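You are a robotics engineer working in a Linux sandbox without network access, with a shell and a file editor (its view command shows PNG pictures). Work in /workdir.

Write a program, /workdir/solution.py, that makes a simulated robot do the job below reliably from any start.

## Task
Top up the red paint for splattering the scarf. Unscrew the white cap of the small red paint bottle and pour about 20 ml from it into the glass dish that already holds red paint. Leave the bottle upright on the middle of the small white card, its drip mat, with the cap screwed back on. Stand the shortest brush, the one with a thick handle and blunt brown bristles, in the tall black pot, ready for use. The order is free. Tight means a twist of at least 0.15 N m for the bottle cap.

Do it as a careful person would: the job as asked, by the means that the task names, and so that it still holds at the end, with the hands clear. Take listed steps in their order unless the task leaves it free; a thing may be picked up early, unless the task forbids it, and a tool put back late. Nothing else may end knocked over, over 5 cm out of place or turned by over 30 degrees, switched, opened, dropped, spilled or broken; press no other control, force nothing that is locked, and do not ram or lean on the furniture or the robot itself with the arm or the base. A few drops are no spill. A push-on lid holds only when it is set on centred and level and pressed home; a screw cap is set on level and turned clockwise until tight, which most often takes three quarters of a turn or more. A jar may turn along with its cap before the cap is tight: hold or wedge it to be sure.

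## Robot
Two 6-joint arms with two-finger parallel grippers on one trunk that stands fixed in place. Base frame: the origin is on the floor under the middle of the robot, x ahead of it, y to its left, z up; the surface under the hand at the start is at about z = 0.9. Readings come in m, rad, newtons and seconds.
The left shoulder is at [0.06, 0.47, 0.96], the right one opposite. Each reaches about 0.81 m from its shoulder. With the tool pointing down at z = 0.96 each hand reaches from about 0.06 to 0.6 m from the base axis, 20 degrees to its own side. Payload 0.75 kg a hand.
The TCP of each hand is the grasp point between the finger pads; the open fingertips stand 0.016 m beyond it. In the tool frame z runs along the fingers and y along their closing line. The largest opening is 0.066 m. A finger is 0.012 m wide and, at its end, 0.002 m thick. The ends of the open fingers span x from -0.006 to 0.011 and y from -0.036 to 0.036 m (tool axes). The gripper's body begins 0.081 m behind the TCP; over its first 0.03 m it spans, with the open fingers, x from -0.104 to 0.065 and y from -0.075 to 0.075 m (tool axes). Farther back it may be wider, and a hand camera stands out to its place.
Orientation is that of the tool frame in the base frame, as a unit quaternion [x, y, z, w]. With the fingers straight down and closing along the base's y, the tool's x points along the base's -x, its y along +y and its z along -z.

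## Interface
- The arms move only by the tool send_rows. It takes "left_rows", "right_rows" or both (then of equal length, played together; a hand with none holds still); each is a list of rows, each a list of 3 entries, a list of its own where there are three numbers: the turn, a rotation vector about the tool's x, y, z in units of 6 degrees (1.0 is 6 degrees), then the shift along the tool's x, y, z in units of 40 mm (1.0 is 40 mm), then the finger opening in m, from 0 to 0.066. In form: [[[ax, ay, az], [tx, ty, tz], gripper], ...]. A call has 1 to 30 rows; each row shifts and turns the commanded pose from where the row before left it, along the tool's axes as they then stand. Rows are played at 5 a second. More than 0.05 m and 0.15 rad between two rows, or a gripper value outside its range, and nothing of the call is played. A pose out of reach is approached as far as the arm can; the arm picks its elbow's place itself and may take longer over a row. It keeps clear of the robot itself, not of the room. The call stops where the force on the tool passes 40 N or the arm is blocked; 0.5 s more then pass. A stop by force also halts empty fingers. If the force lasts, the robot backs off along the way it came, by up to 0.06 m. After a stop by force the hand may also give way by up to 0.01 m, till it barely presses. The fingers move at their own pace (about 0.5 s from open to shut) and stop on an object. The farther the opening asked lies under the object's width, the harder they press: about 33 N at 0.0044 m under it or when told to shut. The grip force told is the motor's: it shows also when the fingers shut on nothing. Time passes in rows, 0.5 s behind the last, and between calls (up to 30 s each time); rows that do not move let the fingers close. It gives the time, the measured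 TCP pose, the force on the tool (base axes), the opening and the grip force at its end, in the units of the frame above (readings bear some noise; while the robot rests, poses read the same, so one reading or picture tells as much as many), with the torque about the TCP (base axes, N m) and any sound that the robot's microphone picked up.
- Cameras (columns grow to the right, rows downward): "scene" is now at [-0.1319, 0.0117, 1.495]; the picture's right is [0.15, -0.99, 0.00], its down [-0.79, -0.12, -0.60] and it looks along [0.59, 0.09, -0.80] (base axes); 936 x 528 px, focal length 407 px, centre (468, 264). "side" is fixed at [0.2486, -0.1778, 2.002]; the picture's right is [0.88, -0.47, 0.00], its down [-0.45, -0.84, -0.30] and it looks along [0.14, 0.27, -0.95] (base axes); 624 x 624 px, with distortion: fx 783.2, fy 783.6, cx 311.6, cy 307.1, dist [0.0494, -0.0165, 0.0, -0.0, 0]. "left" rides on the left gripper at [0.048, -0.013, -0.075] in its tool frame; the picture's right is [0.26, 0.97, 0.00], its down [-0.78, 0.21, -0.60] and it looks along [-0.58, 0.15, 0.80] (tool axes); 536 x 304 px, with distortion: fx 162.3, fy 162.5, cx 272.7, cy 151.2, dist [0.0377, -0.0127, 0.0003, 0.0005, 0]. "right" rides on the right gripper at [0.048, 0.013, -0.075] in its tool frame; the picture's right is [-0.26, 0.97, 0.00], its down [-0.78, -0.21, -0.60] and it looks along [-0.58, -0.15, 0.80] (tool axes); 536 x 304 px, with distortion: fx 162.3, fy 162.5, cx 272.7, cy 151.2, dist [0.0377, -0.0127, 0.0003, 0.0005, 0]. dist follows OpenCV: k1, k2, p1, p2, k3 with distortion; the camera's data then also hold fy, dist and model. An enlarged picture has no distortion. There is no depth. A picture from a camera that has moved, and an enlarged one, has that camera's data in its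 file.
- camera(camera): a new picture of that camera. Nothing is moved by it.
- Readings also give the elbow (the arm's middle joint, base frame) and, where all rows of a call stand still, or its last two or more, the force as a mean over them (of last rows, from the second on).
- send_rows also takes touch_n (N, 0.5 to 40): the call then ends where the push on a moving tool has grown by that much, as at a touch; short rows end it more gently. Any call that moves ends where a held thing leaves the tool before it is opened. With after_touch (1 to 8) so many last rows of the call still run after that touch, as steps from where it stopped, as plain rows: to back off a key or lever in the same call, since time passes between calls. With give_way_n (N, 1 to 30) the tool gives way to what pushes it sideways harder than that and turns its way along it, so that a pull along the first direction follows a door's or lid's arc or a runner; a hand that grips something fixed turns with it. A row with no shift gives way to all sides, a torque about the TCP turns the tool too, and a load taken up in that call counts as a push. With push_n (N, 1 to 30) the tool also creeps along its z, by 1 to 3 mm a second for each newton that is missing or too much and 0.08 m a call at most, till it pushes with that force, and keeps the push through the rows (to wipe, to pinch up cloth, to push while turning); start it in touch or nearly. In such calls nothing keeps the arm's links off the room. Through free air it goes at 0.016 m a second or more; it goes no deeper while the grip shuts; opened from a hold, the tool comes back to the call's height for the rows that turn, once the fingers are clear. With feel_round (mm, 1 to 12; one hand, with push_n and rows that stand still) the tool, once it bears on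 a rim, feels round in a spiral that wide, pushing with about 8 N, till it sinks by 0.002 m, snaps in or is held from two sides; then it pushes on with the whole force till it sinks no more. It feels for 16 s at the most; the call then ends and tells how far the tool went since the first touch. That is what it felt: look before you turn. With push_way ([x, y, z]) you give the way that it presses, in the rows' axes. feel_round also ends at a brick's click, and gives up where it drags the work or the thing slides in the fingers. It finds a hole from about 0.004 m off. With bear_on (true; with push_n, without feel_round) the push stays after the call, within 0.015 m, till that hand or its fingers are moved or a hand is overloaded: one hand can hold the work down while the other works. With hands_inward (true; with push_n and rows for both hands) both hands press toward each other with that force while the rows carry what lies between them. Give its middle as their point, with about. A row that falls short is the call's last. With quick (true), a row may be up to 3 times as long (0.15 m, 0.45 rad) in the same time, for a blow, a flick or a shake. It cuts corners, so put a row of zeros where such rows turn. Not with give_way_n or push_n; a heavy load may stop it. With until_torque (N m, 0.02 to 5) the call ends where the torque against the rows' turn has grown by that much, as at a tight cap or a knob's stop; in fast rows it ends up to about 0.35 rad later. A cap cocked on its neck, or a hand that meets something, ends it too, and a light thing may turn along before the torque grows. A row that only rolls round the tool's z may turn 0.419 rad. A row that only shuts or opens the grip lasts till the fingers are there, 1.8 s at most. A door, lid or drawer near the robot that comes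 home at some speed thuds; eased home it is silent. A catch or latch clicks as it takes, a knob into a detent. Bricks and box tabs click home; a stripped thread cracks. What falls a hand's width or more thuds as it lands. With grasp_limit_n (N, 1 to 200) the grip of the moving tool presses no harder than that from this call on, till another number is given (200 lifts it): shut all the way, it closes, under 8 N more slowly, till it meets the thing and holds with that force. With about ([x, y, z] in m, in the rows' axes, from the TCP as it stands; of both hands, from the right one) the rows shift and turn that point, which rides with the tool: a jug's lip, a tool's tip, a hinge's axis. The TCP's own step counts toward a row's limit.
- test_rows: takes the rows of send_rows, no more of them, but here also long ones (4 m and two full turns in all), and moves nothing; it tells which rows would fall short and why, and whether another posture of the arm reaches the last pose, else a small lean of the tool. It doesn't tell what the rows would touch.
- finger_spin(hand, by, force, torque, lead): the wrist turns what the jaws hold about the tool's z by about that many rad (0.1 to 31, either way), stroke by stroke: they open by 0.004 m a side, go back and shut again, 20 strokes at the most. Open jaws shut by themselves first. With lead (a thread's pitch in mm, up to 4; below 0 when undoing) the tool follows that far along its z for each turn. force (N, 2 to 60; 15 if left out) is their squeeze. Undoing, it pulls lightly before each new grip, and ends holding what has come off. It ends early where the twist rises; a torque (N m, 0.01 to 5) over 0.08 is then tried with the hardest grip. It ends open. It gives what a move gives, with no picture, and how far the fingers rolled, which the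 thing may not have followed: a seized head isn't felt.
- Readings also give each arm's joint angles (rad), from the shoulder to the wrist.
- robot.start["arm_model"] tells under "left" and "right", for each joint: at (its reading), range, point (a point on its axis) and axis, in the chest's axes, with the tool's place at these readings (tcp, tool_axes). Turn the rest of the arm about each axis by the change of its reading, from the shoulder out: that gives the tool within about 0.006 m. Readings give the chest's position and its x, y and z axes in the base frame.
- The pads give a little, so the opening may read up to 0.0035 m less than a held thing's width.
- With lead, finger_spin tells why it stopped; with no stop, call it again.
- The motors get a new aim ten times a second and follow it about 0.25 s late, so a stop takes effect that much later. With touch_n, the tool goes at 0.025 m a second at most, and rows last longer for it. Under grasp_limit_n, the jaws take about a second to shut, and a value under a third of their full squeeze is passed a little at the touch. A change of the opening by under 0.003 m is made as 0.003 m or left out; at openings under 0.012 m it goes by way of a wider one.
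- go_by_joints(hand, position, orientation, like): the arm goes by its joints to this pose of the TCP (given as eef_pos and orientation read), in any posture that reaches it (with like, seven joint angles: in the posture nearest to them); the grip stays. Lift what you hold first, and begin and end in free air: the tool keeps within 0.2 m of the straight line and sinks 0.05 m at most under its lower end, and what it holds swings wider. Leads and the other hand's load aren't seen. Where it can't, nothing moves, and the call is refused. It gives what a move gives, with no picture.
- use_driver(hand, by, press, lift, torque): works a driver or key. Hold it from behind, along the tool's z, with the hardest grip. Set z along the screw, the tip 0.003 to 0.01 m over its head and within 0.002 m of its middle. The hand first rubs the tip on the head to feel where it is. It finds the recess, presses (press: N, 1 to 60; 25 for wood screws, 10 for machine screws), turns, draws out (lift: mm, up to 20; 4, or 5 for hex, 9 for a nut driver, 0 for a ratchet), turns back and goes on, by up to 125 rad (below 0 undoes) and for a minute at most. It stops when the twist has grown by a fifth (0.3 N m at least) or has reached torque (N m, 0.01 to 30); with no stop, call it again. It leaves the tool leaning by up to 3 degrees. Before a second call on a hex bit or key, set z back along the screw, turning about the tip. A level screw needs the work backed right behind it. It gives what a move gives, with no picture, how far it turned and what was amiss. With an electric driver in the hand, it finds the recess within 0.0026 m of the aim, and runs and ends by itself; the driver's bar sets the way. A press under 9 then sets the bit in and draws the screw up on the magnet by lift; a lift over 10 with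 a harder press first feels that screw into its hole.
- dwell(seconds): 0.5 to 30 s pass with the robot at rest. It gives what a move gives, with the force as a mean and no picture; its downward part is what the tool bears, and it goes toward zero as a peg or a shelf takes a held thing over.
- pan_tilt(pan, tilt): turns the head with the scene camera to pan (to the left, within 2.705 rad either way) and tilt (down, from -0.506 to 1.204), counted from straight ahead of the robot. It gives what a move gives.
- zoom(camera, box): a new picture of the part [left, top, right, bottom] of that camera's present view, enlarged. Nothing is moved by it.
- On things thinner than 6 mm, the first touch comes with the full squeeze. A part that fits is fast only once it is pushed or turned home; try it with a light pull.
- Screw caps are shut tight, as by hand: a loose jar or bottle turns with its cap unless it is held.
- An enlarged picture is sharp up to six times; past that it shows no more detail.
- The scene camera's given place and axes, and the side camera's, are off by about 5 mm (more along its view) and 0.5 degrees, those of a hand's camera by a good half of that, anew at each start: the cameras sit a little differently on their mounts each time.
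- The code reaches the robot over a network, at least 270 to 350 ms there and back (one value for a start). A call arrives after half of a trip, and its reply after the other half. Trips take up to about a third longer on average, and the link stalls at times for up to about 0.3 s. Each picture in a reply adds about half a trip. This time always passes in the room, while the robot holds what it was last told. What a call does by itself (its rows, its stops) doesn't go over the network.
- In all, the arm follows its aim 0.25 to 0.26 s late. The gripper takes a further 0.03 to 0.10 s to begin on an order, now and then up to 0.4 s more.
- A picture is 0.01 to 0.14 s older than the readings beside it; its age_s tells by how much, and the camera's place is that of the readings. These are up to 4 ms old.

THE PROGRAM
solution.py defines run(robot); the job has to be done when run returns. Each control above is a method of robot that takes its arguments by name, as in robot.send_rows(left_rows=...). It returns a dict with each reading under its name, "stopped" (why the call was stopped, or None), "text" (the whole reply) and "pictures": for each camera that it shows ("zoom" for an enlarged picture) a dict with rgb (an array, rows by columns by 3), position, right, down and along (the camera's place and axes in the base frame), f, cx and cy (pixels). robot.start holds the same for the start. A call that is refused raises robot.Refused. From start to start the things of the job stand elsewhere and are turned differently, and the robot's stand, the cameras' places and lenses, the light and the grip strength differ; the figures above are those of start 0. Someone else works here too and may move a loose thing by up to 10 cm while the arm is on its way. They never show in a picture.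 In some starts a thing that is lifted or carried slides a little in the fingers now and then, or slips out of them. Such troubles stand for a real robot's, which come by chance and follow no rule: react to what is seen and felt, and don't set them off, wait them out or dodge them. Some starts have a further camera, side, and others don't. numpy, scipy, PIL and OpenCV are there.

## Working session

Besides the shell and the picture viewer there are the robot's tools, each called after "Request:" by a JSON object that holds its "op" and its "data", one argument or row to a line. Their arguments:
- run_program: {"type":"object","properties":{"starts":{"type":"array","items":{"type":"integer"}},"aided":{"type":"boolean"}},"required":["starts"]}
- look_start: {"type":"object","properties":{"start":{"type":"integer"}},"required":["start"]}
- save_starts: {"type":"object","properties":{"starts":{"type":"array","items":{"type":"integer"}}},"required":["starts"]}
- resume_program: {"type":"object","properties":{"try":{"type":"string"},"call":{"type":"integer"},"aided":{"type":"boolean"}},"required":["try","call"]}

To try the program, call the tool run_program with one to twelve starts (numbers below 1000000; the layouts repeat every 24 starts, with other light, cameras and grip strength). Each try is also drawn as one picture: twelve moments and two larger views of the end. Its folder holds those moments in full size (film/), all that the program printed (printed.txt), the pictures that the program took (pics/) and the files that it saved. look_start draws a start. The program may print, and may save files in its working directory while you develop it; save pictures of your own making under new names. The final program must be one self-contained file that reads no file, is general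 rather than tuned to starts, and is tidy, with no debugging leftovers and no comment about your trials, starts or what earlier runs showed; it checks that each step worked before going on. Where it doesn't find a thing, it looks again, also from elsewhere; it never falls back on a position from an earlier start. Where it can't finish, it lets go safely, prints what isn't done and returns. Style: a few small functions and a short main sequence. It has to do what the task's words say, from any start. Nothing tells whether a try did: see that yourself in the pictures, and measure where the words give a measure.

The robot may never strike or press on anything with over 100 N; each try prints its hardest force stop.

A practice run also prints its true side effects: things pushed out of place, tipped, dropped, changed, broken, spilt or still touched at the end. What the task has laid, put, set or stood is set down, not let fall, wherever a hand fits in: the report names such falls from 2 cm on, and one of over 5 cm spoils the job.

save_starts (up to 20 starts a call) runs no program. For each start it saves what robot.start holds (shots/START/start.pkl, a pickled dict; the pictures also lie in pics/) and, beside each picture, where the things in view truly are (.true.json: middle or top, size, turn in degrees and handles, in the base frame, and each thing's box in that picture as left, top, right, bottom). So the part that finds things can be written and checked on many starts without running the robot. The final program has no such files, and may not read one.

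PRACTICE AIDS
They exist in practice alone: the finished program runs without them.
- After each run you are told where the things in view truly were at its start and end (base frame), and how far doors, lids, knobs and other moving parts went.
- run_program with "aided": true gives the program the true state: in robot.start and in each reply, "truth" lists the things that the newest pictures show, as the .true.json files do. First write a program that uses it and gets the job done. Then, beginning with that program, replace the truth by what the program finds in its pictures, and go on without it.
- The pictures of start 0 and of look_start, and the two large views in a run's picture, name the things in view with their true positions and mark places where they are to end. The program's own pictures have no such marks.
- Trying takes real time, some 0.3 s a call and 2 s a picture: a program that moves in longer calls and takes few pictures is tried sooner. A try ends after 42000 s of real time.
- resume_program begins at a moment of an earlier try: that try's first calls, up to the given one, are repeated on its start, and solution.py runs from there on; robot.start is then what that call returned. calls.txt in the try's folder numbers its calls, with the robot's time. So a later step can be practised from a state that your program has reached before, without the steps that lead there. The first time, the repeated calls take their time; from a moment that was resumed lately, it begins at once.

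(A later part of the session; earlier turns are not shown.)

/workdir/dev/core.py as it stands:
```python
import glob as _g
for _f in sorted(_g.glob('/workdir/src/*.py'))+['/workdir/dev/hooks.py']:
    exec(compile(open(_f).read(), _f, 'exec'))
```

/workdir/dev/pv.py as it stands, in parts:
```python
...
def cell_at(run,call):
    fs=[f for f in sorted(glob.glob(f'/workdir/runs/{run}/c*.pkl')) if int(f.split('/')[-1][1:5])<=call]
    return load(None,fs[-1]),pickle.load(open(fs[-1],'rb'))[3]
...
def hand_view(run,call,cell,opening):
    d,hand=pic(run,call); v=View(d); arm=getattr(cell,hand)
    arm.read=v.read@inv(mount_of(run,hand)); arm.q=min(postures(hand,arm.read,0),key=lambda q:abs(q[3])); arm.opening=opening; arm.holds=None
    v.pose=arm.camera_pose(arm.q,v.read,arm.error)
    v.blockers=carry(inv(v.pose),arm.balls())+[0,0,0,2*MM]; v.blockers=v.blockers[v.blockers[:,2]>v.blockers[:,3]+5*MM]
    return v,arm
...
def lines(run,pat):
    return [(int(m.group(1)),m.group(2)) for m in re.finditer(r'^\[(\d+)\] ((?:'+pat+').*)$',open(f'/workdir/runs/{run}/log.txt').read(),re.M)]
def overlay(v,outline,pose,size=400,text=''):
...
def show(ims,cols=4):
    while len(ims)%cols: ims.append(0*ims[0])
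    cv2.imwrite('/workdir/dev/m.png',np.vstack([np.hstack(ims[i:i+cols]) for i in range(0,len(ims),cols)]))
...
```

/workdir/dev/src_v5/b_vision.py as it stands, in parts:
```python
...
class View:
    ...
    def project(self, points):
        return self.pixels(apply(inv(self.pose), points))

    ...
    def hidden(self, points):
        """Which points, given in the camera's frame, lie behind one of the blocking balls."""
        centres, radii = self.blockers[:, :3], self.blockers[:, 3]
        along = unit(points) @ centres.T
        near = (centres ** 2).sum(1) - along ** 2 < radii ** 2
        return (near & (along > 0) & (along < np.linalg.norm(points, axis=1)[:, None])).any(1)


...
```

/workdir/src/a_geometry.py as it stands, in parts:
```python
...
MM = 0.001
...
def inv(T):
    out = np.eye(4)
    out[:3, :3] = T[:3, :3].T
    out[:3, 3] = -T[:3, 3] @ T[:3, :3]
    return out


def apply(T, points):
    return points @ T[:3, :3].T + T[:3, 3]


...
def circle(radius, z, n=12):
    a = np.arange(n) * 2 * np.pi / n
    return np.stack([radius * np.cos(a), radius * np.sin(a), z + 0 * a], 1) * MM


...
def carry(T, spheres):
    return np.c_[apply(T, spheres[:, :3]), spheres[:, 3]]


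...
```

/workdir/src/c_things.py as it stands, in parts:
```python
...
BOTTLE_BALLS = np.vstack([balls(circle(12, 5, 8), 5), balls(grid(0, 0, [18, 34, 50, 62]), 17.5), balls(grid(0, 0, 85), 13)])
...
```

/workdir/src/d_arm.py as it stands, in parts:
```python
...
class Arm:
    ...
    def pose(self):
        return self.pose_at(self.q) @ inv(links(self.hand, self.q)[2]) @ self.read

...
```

```bash
cd /workdir/dev; grep -E "dish below|pour plan" ../runs/040_start*/log.txt | sed 's#../runs/040_##; s#/log.txt##' | awk '{printf "%s | ", $0} NR%4==0{print ""}' | cut -c1-230; cat > t36.py <<'E'
from pv import *
ims=[]
for s in (30,32,34,37,38,39,31,40):
    run=f'040_start{s}'; c=lines(run,'dish below')[-1][0]
    cell,_=cell_at(run,c); ih=cell.left.in_hand
    v,arm=hand_view(run,c,cell,0.029)
    v.blockers=np.vstack([v.blockers, carry(inv(v.pose) @ arm.pose@ih, BOTTLE_BALLS + [0, 0, 0, 3 * MM])])
    paint = apply(cell.places["dish"], np.vstack([circle(radius, 18, 16) for radius in (8, 16, 24)]))
    im=v.rgb[...,::-1].copy()
    for p,h in zip(v.project(paint),v.hidden(apply(inv(v.pose), paint))): cv2.circle(im,tuple(p.astype(int)),3,(255,0,0) if h else (0,255,0),-1)
    ims.append(cv2.resize(im,None,fx=.5,fy=.5,interpolation=cv2.INTER_AREA))
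show(ims,3)
E
python t36.py
```

```text
start30:[341] pour plan 0.01126 0.03266 [  0. -70.] | start30:[349] dish below 27 0.08621 | start30:[356] pour plan 0.01128 0.03266 [  0. -70.] | start30:[364] dish below 40 0.1321 | 
start30:[371] pour plan 0.01127 0.03265 [  0. -70.] | start30:[379] dish below 40 0.1369 | start30:[386] pour plan 0.01127 0.03265 [  0. -70.] | start30:[394] dish below 48 0.1839 | 
start30:[401] pour plan 0.01127 0.03265 [  0. -70.] | start30:[409] dish below 45 0.1919 | start31:[321] pour plan 0.01115 0.03305 [ 0. 70.] | start31:[329] dish below 48 0.8517 | 
start31:[338] dish below 48 0.8417 | start31:[347] dish below 48 0.8608 | start31:[356] dish below 48 0.8232 | start31:[365] dish below 48 0.7708 | 
start32:[271] pour plan 0.01131 0.03259 [  0. -70.] | start32:[279] dish below 28 0.1588 | start32:[286] pour plan 0.0113 0.03258 [  0. -70.] | start32:[294] dish below 37 0.1877 | 
start32:[301] pour plan 0.0113 0.03257 [  0. -70.] | start32:[309] dish below 40 0.1882 | start32:[316] pour plan 0.01131 0.03257 [  0. -70.] | start32:[324] dish below 31 0.1611 | 
start32:[331] pour plan 0.0113 0.03258 [  0. -70.] | start32:[339] dish below 41 0.1621 | start33:[309] pour plan 0.011 0.03328 [ 0. 70.] | start33:[317] dish below 48 0.5136 | 
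start33:[326] dish below 48 0.5134 | start33:[335] dish below 48 0.5218 | start33:[344] dish below 48 0.4565 | start33:[353] dish below 48 0.4585 | 
start34:[284] pour plan 0.01119 0.03262 [  0. -70.] | start34:[322] pour plan 0.01119 0.0326 [  0. -70.] | start34:[330] dish below 8 0 | start34:[339] dish below 46 0.1929 | 
start34:[346] pour plan 0.0112 0.03261 [  0. -70.] | start34:[354] dish below 48 0.2135 | start34:[361] pour plan 0.0112 0.03261 [  0. -70.] | start34:[369] dish below 48 0.1962 | 
start34:[376] pour plan 0.01119 0.03261 [  0. -70.] | start34:[384] dish below 48 0.2017 | start34:[391] pour plan 0.0112 0.03262 [  0. -70.] | start34:[399] dish below 48 0.2422 | 
start35:[308] pour plan 0.01132 0.03253 [  0. -70.] | start35:[316] dish below 45 0.3124 | start35:[323] pour plan 0.01133 0.03263 [  0. -70.] | start35:[331] dish below 48 0.3281 | 
start35:[338] pour plan 0.01132 0.03236 [  0. -70.] | start35:[346] dish below 48 0.3685 | start35:[355] dish below 48 0.4465 | start35:[364] dish below 48 0.5613 | 
start36:[338] pour plan 0.01115 0.03299 [ 0. 70.] | start36:[346] dish below 48 0.7263 | start36:[355] dish below 48 0.7129 | start36:[364] dish below 48 0.7056 | 
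start36:[373] dish below 48 0.6589 | start36:[382] dish below 48 0.6139 | start37:[325] pour plan 0.01133 0.0286 [  0. -70.] | start37:[333] dish below 16 0.008685 | 
start37:[340] pour plan 0.01133 0.02868 [  0. -70.] | start37:[348] dish below 45 0.128 | start37:[355] pour plan 0.01131 0.02894 [  0. -70.] | start37:[363] dish below 45 0.1189 | 
start37:[370] pour plan 0.01131 0.02896 [  0. -70.] | start37:[378] dish below 45 0.1328 | start37:[385] pour plan 0.01131 0.02875 [  0. -70.] | start37:[393] dish below 44 0.1349 | 
start38:[287] pour plan 0.01122 0.03265 [  0. -70.] | start38:[295] dish below 16 0.08623 | start38:[302] pour plan 0.01122 0.03264 [  0. -70.] | start38:[310] dish below 44 0.2039 | 
start38:[317] pour plan 0.01123 0.03265 [  0. -70.] | start38:[325] dish below 46 0.2267 | start38:[332] pour plan 0.01122 0.03264 [  0. -70.] | start38:[340] dish below 46 0.2306 | 
start38:[347] pour plan 0.01122 0.03264 [  0. -70.] | start38:[355] dish below 46 0.2397 | start39:[263] pour plan 0.01126 0.03299 [  0. -70.] | start39:[271] dish below 12 0.04733 | 
start39:[278] pour plan 0.01129 0.03301 [  0. -70.] | start39:[286] dish below 46 0.09805 | start39:[293] pour plan 0.01128 0.03301 [  0. -70.] | start39:[301] dish below 48 0.1329 | 
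start39:[308] pour plan 0.01128 0.033 [  0. -70.] | start39:[316] dish below 48 0.1312 | start39:[323] pour plan 0.01129 0.03301 [  0. -70.] | start39:[331] dish below 44 0.09223 | 
start40:[323] pour plan 0.01101 0.02917 [ 0. 70.] | start40:[332] dish below 48 0.6189 | start40:[341] dish below 48 0.6473 | start40:[350] dish below 48 0.5921 | 
start40:[359] dish below 48 0.5948 | start40:[368] dish below 48 0.5606 | start41:[338] pour plan 0.01133 0.0327 [  0. -70.] | start41:[346] dish below 45 0.3215 | 
start41:[353] pour plan 0.01132 0.03267 [  0. -70.] | start41:[393] pour plan 0.01135 0.0327 [  0. -70.] | start41:[401] dish below 48 0.2803 | start41:[408] pour plan 0.01134 0.03266 [  0. -70.] | 
start41:[416] dish below 48 0.2781 | start41:[423] pour plan 0.01134 0.03269 [  0. -70.] | start41:[431] dish below 48 0.3574 | start41:[440] dish below 42 0.2442 | 
start41:[447] pour plan 0.01133 0.03267 [  0. -70.] | start41:[455] dish below 48 0.5253 | Traceback (most recent call last):
  File "/workdir/dev/t36.py", line 6, in <module>
    v,arm=hand_view(run,c,cell,0.029)
          ~~~~~~~~~^^^^^^^^^^^^^^^^^^
  File "/workdir/dev/pv.py", line 22, in hand_view
    arm.read=v.read@inv(mount_of(run,hand)); arm.q=min(postures(hand,arm.read,0),key=lambda q:abs(q[3])); arm.opening=opening; arm.holds=None
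                        ~~~~~~~~^^^^^^^^^^
  File "/workdir/dev/pv.py", line 18, in mount_of
    s=pickle.load(open(f'/workdir/shots/{run.split("start")[1]}/start.pkl','rb')); R=shift(*s[hand+'_eef_pos']); R[:3,:3]=Rotation.from_quat(s[hand+'_orientation']).as_matrix()
                  ~~~~^^^^^^^^^^^^^^^^^^^^^^^^^^^^^^^^^^^^^^^^^^^^^^^^^^^^^^^^^^
FileNotFoundError: [Errno 2] No such file or directory: '/workdir/shots/40/start.pkl'
```

View /workdir/dev/m.png

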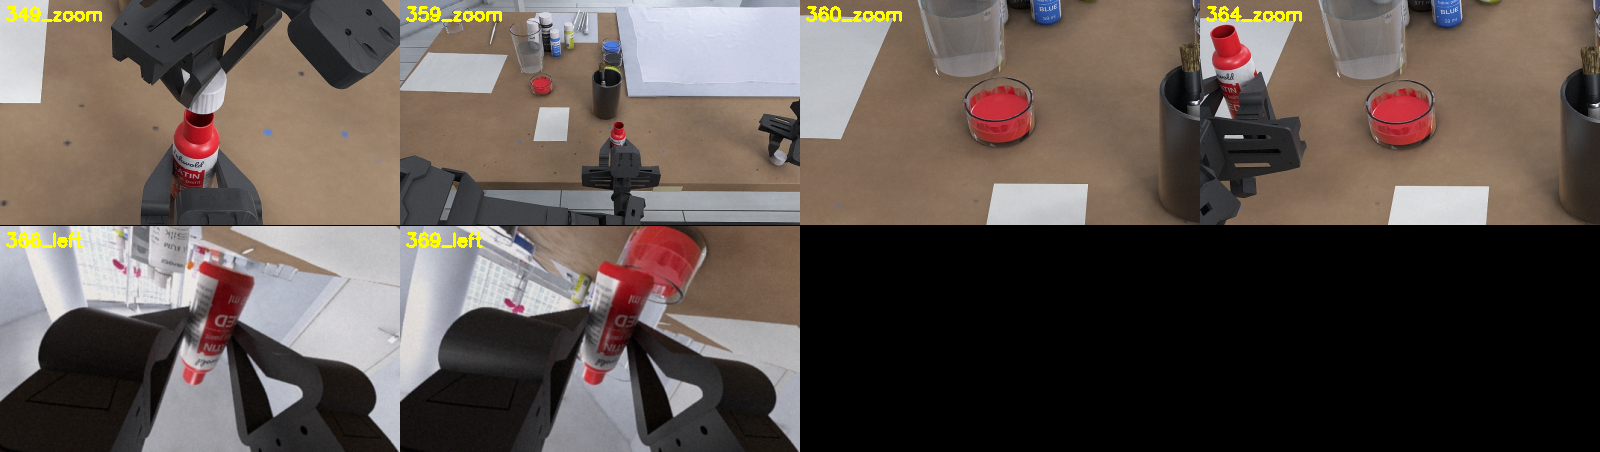

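```bash
cd /workdir; wc -l src/*.py; cat src/j_pour.py; cat dev/t36.py
```

```text
  180 src/a_geometry.py
  198 src/b_vision.py
  114 src/c_things.py
  194 src/d_arm.py
  324 src/e_cell.py
  198 src/f_moves.py
   75 src/g_brush.py
  124 src/h_bottle.py
  201 src/i_cap.py
  125 src/j_pour.py
   64 src/k_main.py
 1797 total
# ---------------------------------------------------------------- pouring

LIP = shift(0.01, 0, 0.094)
DISH_RADIUS, WANTED = 0.0313, 20.0
ML_PER_M, ML_PER_DEGREE = np.pi * DISH_RADIUS**2 * 1e6, 2.5


def pour_pose(dish, heading, lean, tilt):
    """The bottle with its lip over the dish, its x axis along the heading, then tilted towards heading + lean."""
    height = np.interp(tilt / DEG, [0, 45, 60, 70, 80, 100], [160, 108, 84, 71, 63, 60]) * MM
    return shift(*dish[:3, 3]) @ turn(2, heading + lean) @ shift(-0.006, 0, height) @ turn(1, tilt) @ inv(LIP) @ turn(2, -lean)


def far_wall(view, dish, heights):
    """Points on the far side of the dish's inner wall, by height and direction."""
    away = np.arctan2(*(dish - view.pose)[1::-1, 3]) + np.linspace(-50, 50, 41) * DEG
    ring = DISH_RADIUS * np.stack([np.cos(away), np.sin(away), 0 * away], 1)
    return dish[:3, 3] + ring + heights[:, None, None] * UP


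def paint_level(cell):
    """The height of the paint in the dish: the lowest edge that runs all along the far wall."""
    view = cell.zoom(cell.places["dish"][:3, 3] + UP * 0.02, 0.04)
    dish, held = fit_on_table(view, "dish", cell.places["dish"], 20)
    heights = np.arange(8, 33, 0.1) * MM
    wall = sample(view.lab, view.project(far_wall(view, dish, heights)))
    edge = np.minimum(np.linalg.norm(wall[10:] - wall[:-10], axis=2), 15).mean(1)
    peaks = [i for i in range(8, len(edge) - 8) if edge[i] > 4.5 and edge[i] == edge[i - 8:i + 9].max()]
    log("level", held, [(heights[i + 5] / MM, edge[i]) for i in peaks])  #D
    if held < 0.55 or not peaks or apart(dish, cell.places["dish"]) > 0.004:
        raise Trouble("the paint in the dish cannot be seen where it was")
    near = slice(peaks[0] - 8, peaks[0] + 9)
    return np.average(heights[5:][near], weights=np.maximum(edge[near] - 0.6 * edge[peaks[0]], 0))


def hides_dish(cell, q):
    """Whether the left arm at these joint angles is between the head and the dish."""
    view = copy(cell.camera)
    view.blockers = carry(inv(view.pose), cell.left.balls(q)) + [0, 0, 0, 0.015]
    return view.hidden(apply(inv(view.pose) @ cell.places["dish"], circle(34, 30, 16))).any()


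def plan_pour(cell):
    """The tool's pose for a tilt of the bottle over the dish, and an upright pose beside it that leaves the dish in view.

    Rolling the wrist is preferred, as the bottle can swivel between the pads only across such a tilt.
    """
    arm, dish = cell.left, cell.places["dish"]
    facing = turn(2, -np.arctan2(*arm.in_hand[2, 1::-1]))
    plans = []
    for heading, lean in product(np.arange(-60, 31, 15) * DEG, np.array([-70, -55, -30, 0, 30, 55, 70]) * DEG):
        def tilted(tilt, heading=heading, lean=lean):
            return arm.tool_for(pour_pose(dish, heading, lean, tilt) @ facing)
        way = [arm.pose] + [tilted(tilt * DEG) for tilt in (0, 25, 45, 60, 80, 105)]
        plans.append((best_way(cell, arm, [way], ["bottle"], arm.q)[0] * (1 - 0.1 * abs(heading) - 0.6 * np.cos(lean)), tilted))
    for score, tilted in sorted(plans, key=first_item, reverse=True)[:16]:
        sides = [shift(x, y) @ tilted(0) for y in (-0.1, 0.1, -0.14, 0.14, 0.18) for x in (-0.04, 0)]
        sides = [T for T in sides if not any(hides_dish(cell, q) for q in arm.postures(T))]
        aside, way, _ = best_way(cell, arm, [[arm.pose, T, tilted(0)] for T in sides], ["bottle"], arm.q)
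        log("pour plan", score, aside, np.array(tilted.__defaults__) / DEG)  #D
        if min(score, aside) > 0.003:
            return tilted, way[1]
    raise Trouble("there is no room to pour")


def check_dish_below(cell):
    """Make sure by the left hand's camera that the paint is still under the bottle."""
    view = cell.snapshot(cell.left)
    view.blockers = np.vstack([view.blockers, carry(inv(view.pose) @ cell.left.thing, BOTTLE_BALLS + [0, 0, 0, 3 * MM])])
    paint = apply(cell.places["dish"], np.vstack([circle(radius, 18, 16) for radius in (8, 16, 24)]))
    paint = paint[view.inside(view.project(paint)) & ~view.hidden(apply(inv(view.pose), paint))]
    cell.left.check_hold()
    log("dish below", len(paint), len(paint) and redness(view, paint).mean())  #D
    if len(paint) > 8 and redness(view, paint).mean() < 0.35:
        raise Trouble("the dish is not under the bottle")


def pour_portion(cell, tilted, aside):
    """Tilt the bottle a step further over the dish for a moment and bring it back upright beside it."""
    arm = cell.left
    try:
        arm.trace(between(arm.pose, tilted(0), 0.015, 0.06) + [tilted(a) for a in np.linspace(5, 25, 5) * DEG])
        check_dish_below(cell)
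        angles = np.r_[np.linspace(25 * DEG, cell.tilt - 11 * DEG, 14)[1:], cell.tilt - np.array([8, 5, 3, 1.5, 0.5, 0]) * DEG]
        arm.trace([tilted(a) for a in angles])
        arm.wait(1.5)
        log("tilt", cell.tilt / DEG, twist(inv(tilted(cell.tilt)) @ arm.pose) / MM, truth("paint bottle"))  #D
    finally:
        angles = np.linspace(angle_between(arm.thing[:3, 2], UP), 0, 16)[1:]
        arm.trace([tilted(a) for a in angles] + between(tilted(0), aside, 0.015, 0.06))


def pour_portions(cell):
    """Pour at growing tilts, reading the dish's level in between. Tells whether enough is in, not if the bottle has slid."""
    arm = cell.left
    arm.line(above(arm.stand, POUR_LIFT), 0.015, 0.01)
    survey(cell, "dish")
    tilted, aside = plan_pour(cell)
    arm.line(aside, 0.015, 0.01)
    missing = np.inf
    while True:
        level = paint_level(cell)
        cell.first_level = cell.first_level or level
        before, missing = missing, WANTED - (level - cell.first_level) * ML_PER_M
        log("poured", WANTED - missing)  #D
        if missing < 2:
            return True
        if cell.tilt > 115 * DEG:
            raise Trouble("the bottle gives no more paint")
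        if not follow_base(cell):
            return False
        cell.tilt += np.clip((missing - 0.5) / ML_PER_DEGREE, 1.5 if before - missing < 0.5 else 0, 6) * DEG
        pour_portion(cell, tilted, aside)


def pour(cell):
    """Pour the wanted amount into the dish, taking the bottle afresh whenever it has slid in the fingers."""
    open_bottle(cell)
    hold_cap_aside(cell)
    for _ in range(10):
        if pour_portions(cell):
            return
        regrip_bottle(cell)
        cell.tilt -= 3 * DEG
    raise Trouble("the bottle keeps sliding in the fingers")
from pv import *
ims=[]
for s in (30,32,34,37,38,39,31,40):
    run=f'040_start{s}'; c=lines(run,'dish below')[-1][0]
    cell,_=cell_at(run,c); ih=cell.left.in_hand
    v,arm=hand_view(run,c,cell,0.029)
    v.blockers=np.vstack([v.blockers, carry(inv(v.pose) @ arm.pose@ih, BOTTLE_BALLS + [0, 0, 0, 3 * MM])])
    paint = apply(cell.places["dish"], np.vstack([circle(radius, 18, 16) for radius in (8, 16, 24)]))
    im=v.rgb[...,::-1].copy()
    for p,h in zip(v.project(paint),v.hidden(apply(inv(v.pose), paint))): cv2.circle(im,tuple(p.astype(int)),3,(255,0,0) if h else (0,255,0),-1)
    ims.append(cv2.resize(im,None,fx=.5,fy=.5,interpolation=cv2.INTER_AREA))
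show(ims,3)
```

```bash
cd /workdir; cat src/k_main.py; cat dev/pv.py; cat dev/sum.sh; cat dev/build.py
```

```text
# ---------------------------------------------------------------- the job

def withdraw(cell, arm):
    """Open an empty hand, draw it back from what it is near and park it."""
    if not arm.grip or cell.room(arm)(arm.q) < 0.01:
        with suppress(Trouble):
            let_go(arm)
    cell.park(arm)


def recover(cell):
    """After a mishap, put a carried brush or bottle back and get empty hands out of the way."""
    for arm in cell.arms[::-1]:
        with suppress(Trouble):
            arm.wait()
            arm.check_hold()
        with suppress(Trouble):
            if arm.holds and arm.holds != "cap" and arm.stand is None:
                put_down(cell, arm, cell.places[kind(arm.holds)], look=False)
            if not arm.holds:
                withdraw(cell, arm)


def free_hands(cell):
    """Set down the cap, if it is still held, and the bottle, and take the hands away."""
    if cell.right.holds == "cap":
        put_cap_down(cell)
    withdraw(cell, cell.right)
    if cell.left.stand is not None:
        stand_held_bottle(cell)
    withdraw(cell, cell.left)


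def attempt(cell, step, tries=5):
    """Do a step, recovering from mishaps in between. Tells whether it worked."""
    if skip(step):  #D
        return True  #D
    for _ in range(tries):
        try:
            save(cell, step)  #D
            step(cell)
            return True
        except (Trouble, cell.robot.Refused) as trouble:
            print(f"{step.__name__}: {trouble}")
            recover(cell)
    return False


def run(robot):
    robot = Tap(robot)  #D
    cell = Cell(robot)
    cell = resumed(cell)  #D
    ready = attempt(cell, prepare)
    brush = ready and attempt(cell, stand_brush)
    cell.loose.remove("brush")
    opened = ready and attempt(cell, open_bottle)
    poured = opened and attempt(cell, pour)
    closed = opened and attempt(cell, close_bottle)
    clear = attempt(cell, free_hands)
    placed = ready and clear and (closed or not opened) and attempt(cell, place_bottle)
    results = {"standing the brush in the pot": brush, "pouring the paint": poured, "screwing the cap back on": closed,
               "standing the bottle on the card": placed, "taking the hands clear": clear}
    undone = [what for what, done in results.items() if not done]
    print("Not done: " + ", ".join(undone) if undone else "The job is done.")
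"""views rebuilt from a run's saved pictures"""
from core import *
import json,glob,re
def pic(run,call):
    cs=[int(l.split()[0]) for l in open(f'/workdir/runs/{run}/calls.txt') if l.split()[-1] in('camera','zoom')]
    fs=sorted([f for f in glob.glob(f'/workdir/runs/{run}/pics/*.png') if not f.split('/')[-1].startswith('000')],key=lambda f:int(f.split('/')[-1].split('_')[0]))
    first=min(int(f.split('/')[-1][1:5]) for f in glob.glob(f'/workdir/runs/{run}/c0*.pkl')); cs=[c for c in cs if c>first]
    assert len(cs)>=len(fs),(len(cs),len(fs))
    f=fs[cs.index(call)]; d=json.load(open(f[:-4]+'.json'))
    d={k:(np.array(v) if isinstance(v,list) else v) for k,v in d.items()}; d['rgb']=cv2.imread(f)[...,::-1].copy(); return d,f.split('_')[-1][:-4]
def cell_at(run,call):
    fs=[f for f in sorted(glob.glob(f'/workdir/runs/{run}/c*.pkl')) if int(f.split('/')[-1][1:5])<=call]
    return load(None,fs[-1]),pickle.load(open(fs[-1],'rb'))[3]
def mount(hand):
    s=pickle.load(open('/workdir/shots/0/start.pkl','rb')); R=shift(*s[hand+'_eef_pos']); R[:3,:3]=Rotation.from_quat(s[hand+'_orientation']).as_matrix()
    return inv(R)@View(s['pictures'][hand]).read
def mount_of(run,hand):
    s=pickle.load(open(f'/workdir/shots/{run.split("start")[1]}/start.pkl','rb')); R=shift(*s[hand+'_eef_pos']); R[:3,:3]=Rotation.from_quat(s[hand+'_orientation']).as_matrix()
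    return inv(R)@View(s['pictures'][hand]).read
def hand_view(run,call,cell,opening):
    d,hand=pic(run,call); v=View(d); arm=getattr(cell,hand)
    arm.read=v.read@inv(mount_of(run,hand)); arm.q=min(postures(hand,arm.read,0),key=lambda q:abs(q[3])); arm.opening=opening; arm.holds=None
    v.pose=arm.camera_pose(arm.q,v.read,arm.error)
    v.blockers=carry(inv(v.pose),arm.balls())+[0,0,0,2*MM]; v.blockers=v.blockers[v.blockers[:,2]>v.blockers[:,3]+5*MM]
    return v,arm
def scene_view(run,call,cell):
    d,_=pic(run,call); v=View(d); v.pose=v.read@motion(cell.head); return v
def lines(run,pat):
    return [(int(m.group(1)),m.group(2)) for m in re.finditer(r'^\[(\d+)\] ((?:'+pat+').*)$',open(f'/workdir/runs/{run}/log.txt').read(),re.M)]
def overlay(v,outline,pose,size=400,text=''):
    pts,px,nr=expected_edges(v,outline,inv(v.pose)@pose); im=v.rgb[...,::-1].copy()
    if len(px):
        e,ok=nearest_edges(v,px,nr,3); hit=ok&(np.linalg.norm(e-px,axis=1)<1.5)
        for a,h in zip(px,hit): cv2.circle(im,tuple(np.round(a*8).astype(int)),10,(0,255,0) if h else (255,0,255),-1,cv2.LINE_AA,3)
    c=(px.min(0)+px.max(0))/2 if len(px) else v.size/2; h=int(min(max(100,np.ptp(px,axis=0).max()*.7 if len(px) else 999),v.size[1]/2))
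    c=np.clip(c,h,v.size-h).astype(int)
    im=cv2.resize(im[c[1]-h:c[1]+h,c[0]-h:c[0]+h],(size,size),interpolation=cv2.INTER_AREA); cv2.putText(im,text,(5,20),0,.6,(0,255,255),2); return im
def show(ims,cols=4):
    while len(ims)%cols: ims.append(0*ims[0])
    cv2.imwrite('/workdir/dev/m.png',np.vstack([np.hstack(ims[i:i+cols]) for i in range(0,len(ims),cols)]))
def overview_before(run,call,cell):
    cs=[int(l.split()[0]) for l in open(f'/workdir/runs/{run}/calls.txt') if l.split()[-1]=='zoom' and int(l.split()[0])<=call]
    for c in cs[::-1]:
        d,_=pic(run,c)
        if d['f']<1100: return c,scene_view(run,c,cell)
#!/bin/bash
# short summary of runs
for d in /workdir/runs/$1_start*; do echo "##### $d"; grep -E "^!!|calibrated|poured|tighten.*True|on card|STOPPED|SOUND|in pot|lying plans|regripped|^== " $d/log.txt | grep -v "torque grew" | cut -c1-140 | sed 's/== c0*\([0-9]*\)_\([a-z_]*\).*/<\2@\1>/' | tr '\n' ';' | sed 's/poured/p/g'; echo; done
"""build.py [final | RUN CALL]: solution.py as one file, with or without the development hooks"""
import sys,glob,re
parts=[open(f).read().strip('\n') for f in sorted(glob.glob('/workdir/src/*.py'))]
s='\n\n\n'.join(parts)+'\n'
if sys.argv[1:]==['final']: s=''.join(l for l in s.splitlines(True) if not l.rstrip().endswith('#D'))
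else: s+='\n\n'+open('/workdir/dev/hooks.py').read()
if len(sys.argv)>2: s+=f'\nRESUME[0]="{glob.glob(f"/workdir/runs/{sys.argv[1]}/c{int(sys.argv[2]):04d}_*.pkl")[0]}"\n'
open('/workdir/solution.py','w').write(s)
```

```bash
cd /workdir/dev; sed -i 's/(30,32,34,37,38,39,31,40)/(30,32,34,37,38,39,31,33,35)/' t36.py; python t36.py; grep -h "dish below\|pour plan" ../runs/040_start{30,31,33,35}/log.txt | cut -c1-150 | head -60
```

```text
[341] pour plan 0.01126 0.03266 [  0. -70.]
[349] dish below 27 0.08621
[356] pour plan 0.01128 0.03266 [  0. -70.]
[364] dish below 40 0.1321
[371] pour plan 0.01127 0.03265 [  0. -70.]
[379] dish below 40 0.1369
[386] pour plan 0.01127 0.03265 [  0. -70.]
[394] dish below 48 0.1839
[401] pour plan 0.01127 0.03265 [  0. -70.]
[409] dish below 45 0.1919
[321] pour plan 0.01115 0.03305 [ 0. 70.]
[329] dish below 48 0.8517
[338] dish below 48 0.8417
[347] dish below 48 0.8608
[356] dish below 48 0.8232
[365] dish below 48 0.7708
[309] pour plan 0.011 0.03328 [ 0. 70.]
[317] dish below 48 0.5136
[326] dish below 48 0.5134
[335] dish below 48 0.5218
[344] dish below 48 0.4565
[353] dish below 48 0.4585
[308] pour plan 0.01132 0.03253 [  0. -70.]
[316] dish below 45 0.3124
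[323] pour plan 0.01133 0.03263 [  0. -70.]
[331] dish below 48 0.3281
[338] pour plan 0.01132 0.03236 [  0. -70.]
[346] dish below 48 0.3685
[355] dish below 48 0.4465
[364] dish below 48 0.5613
```

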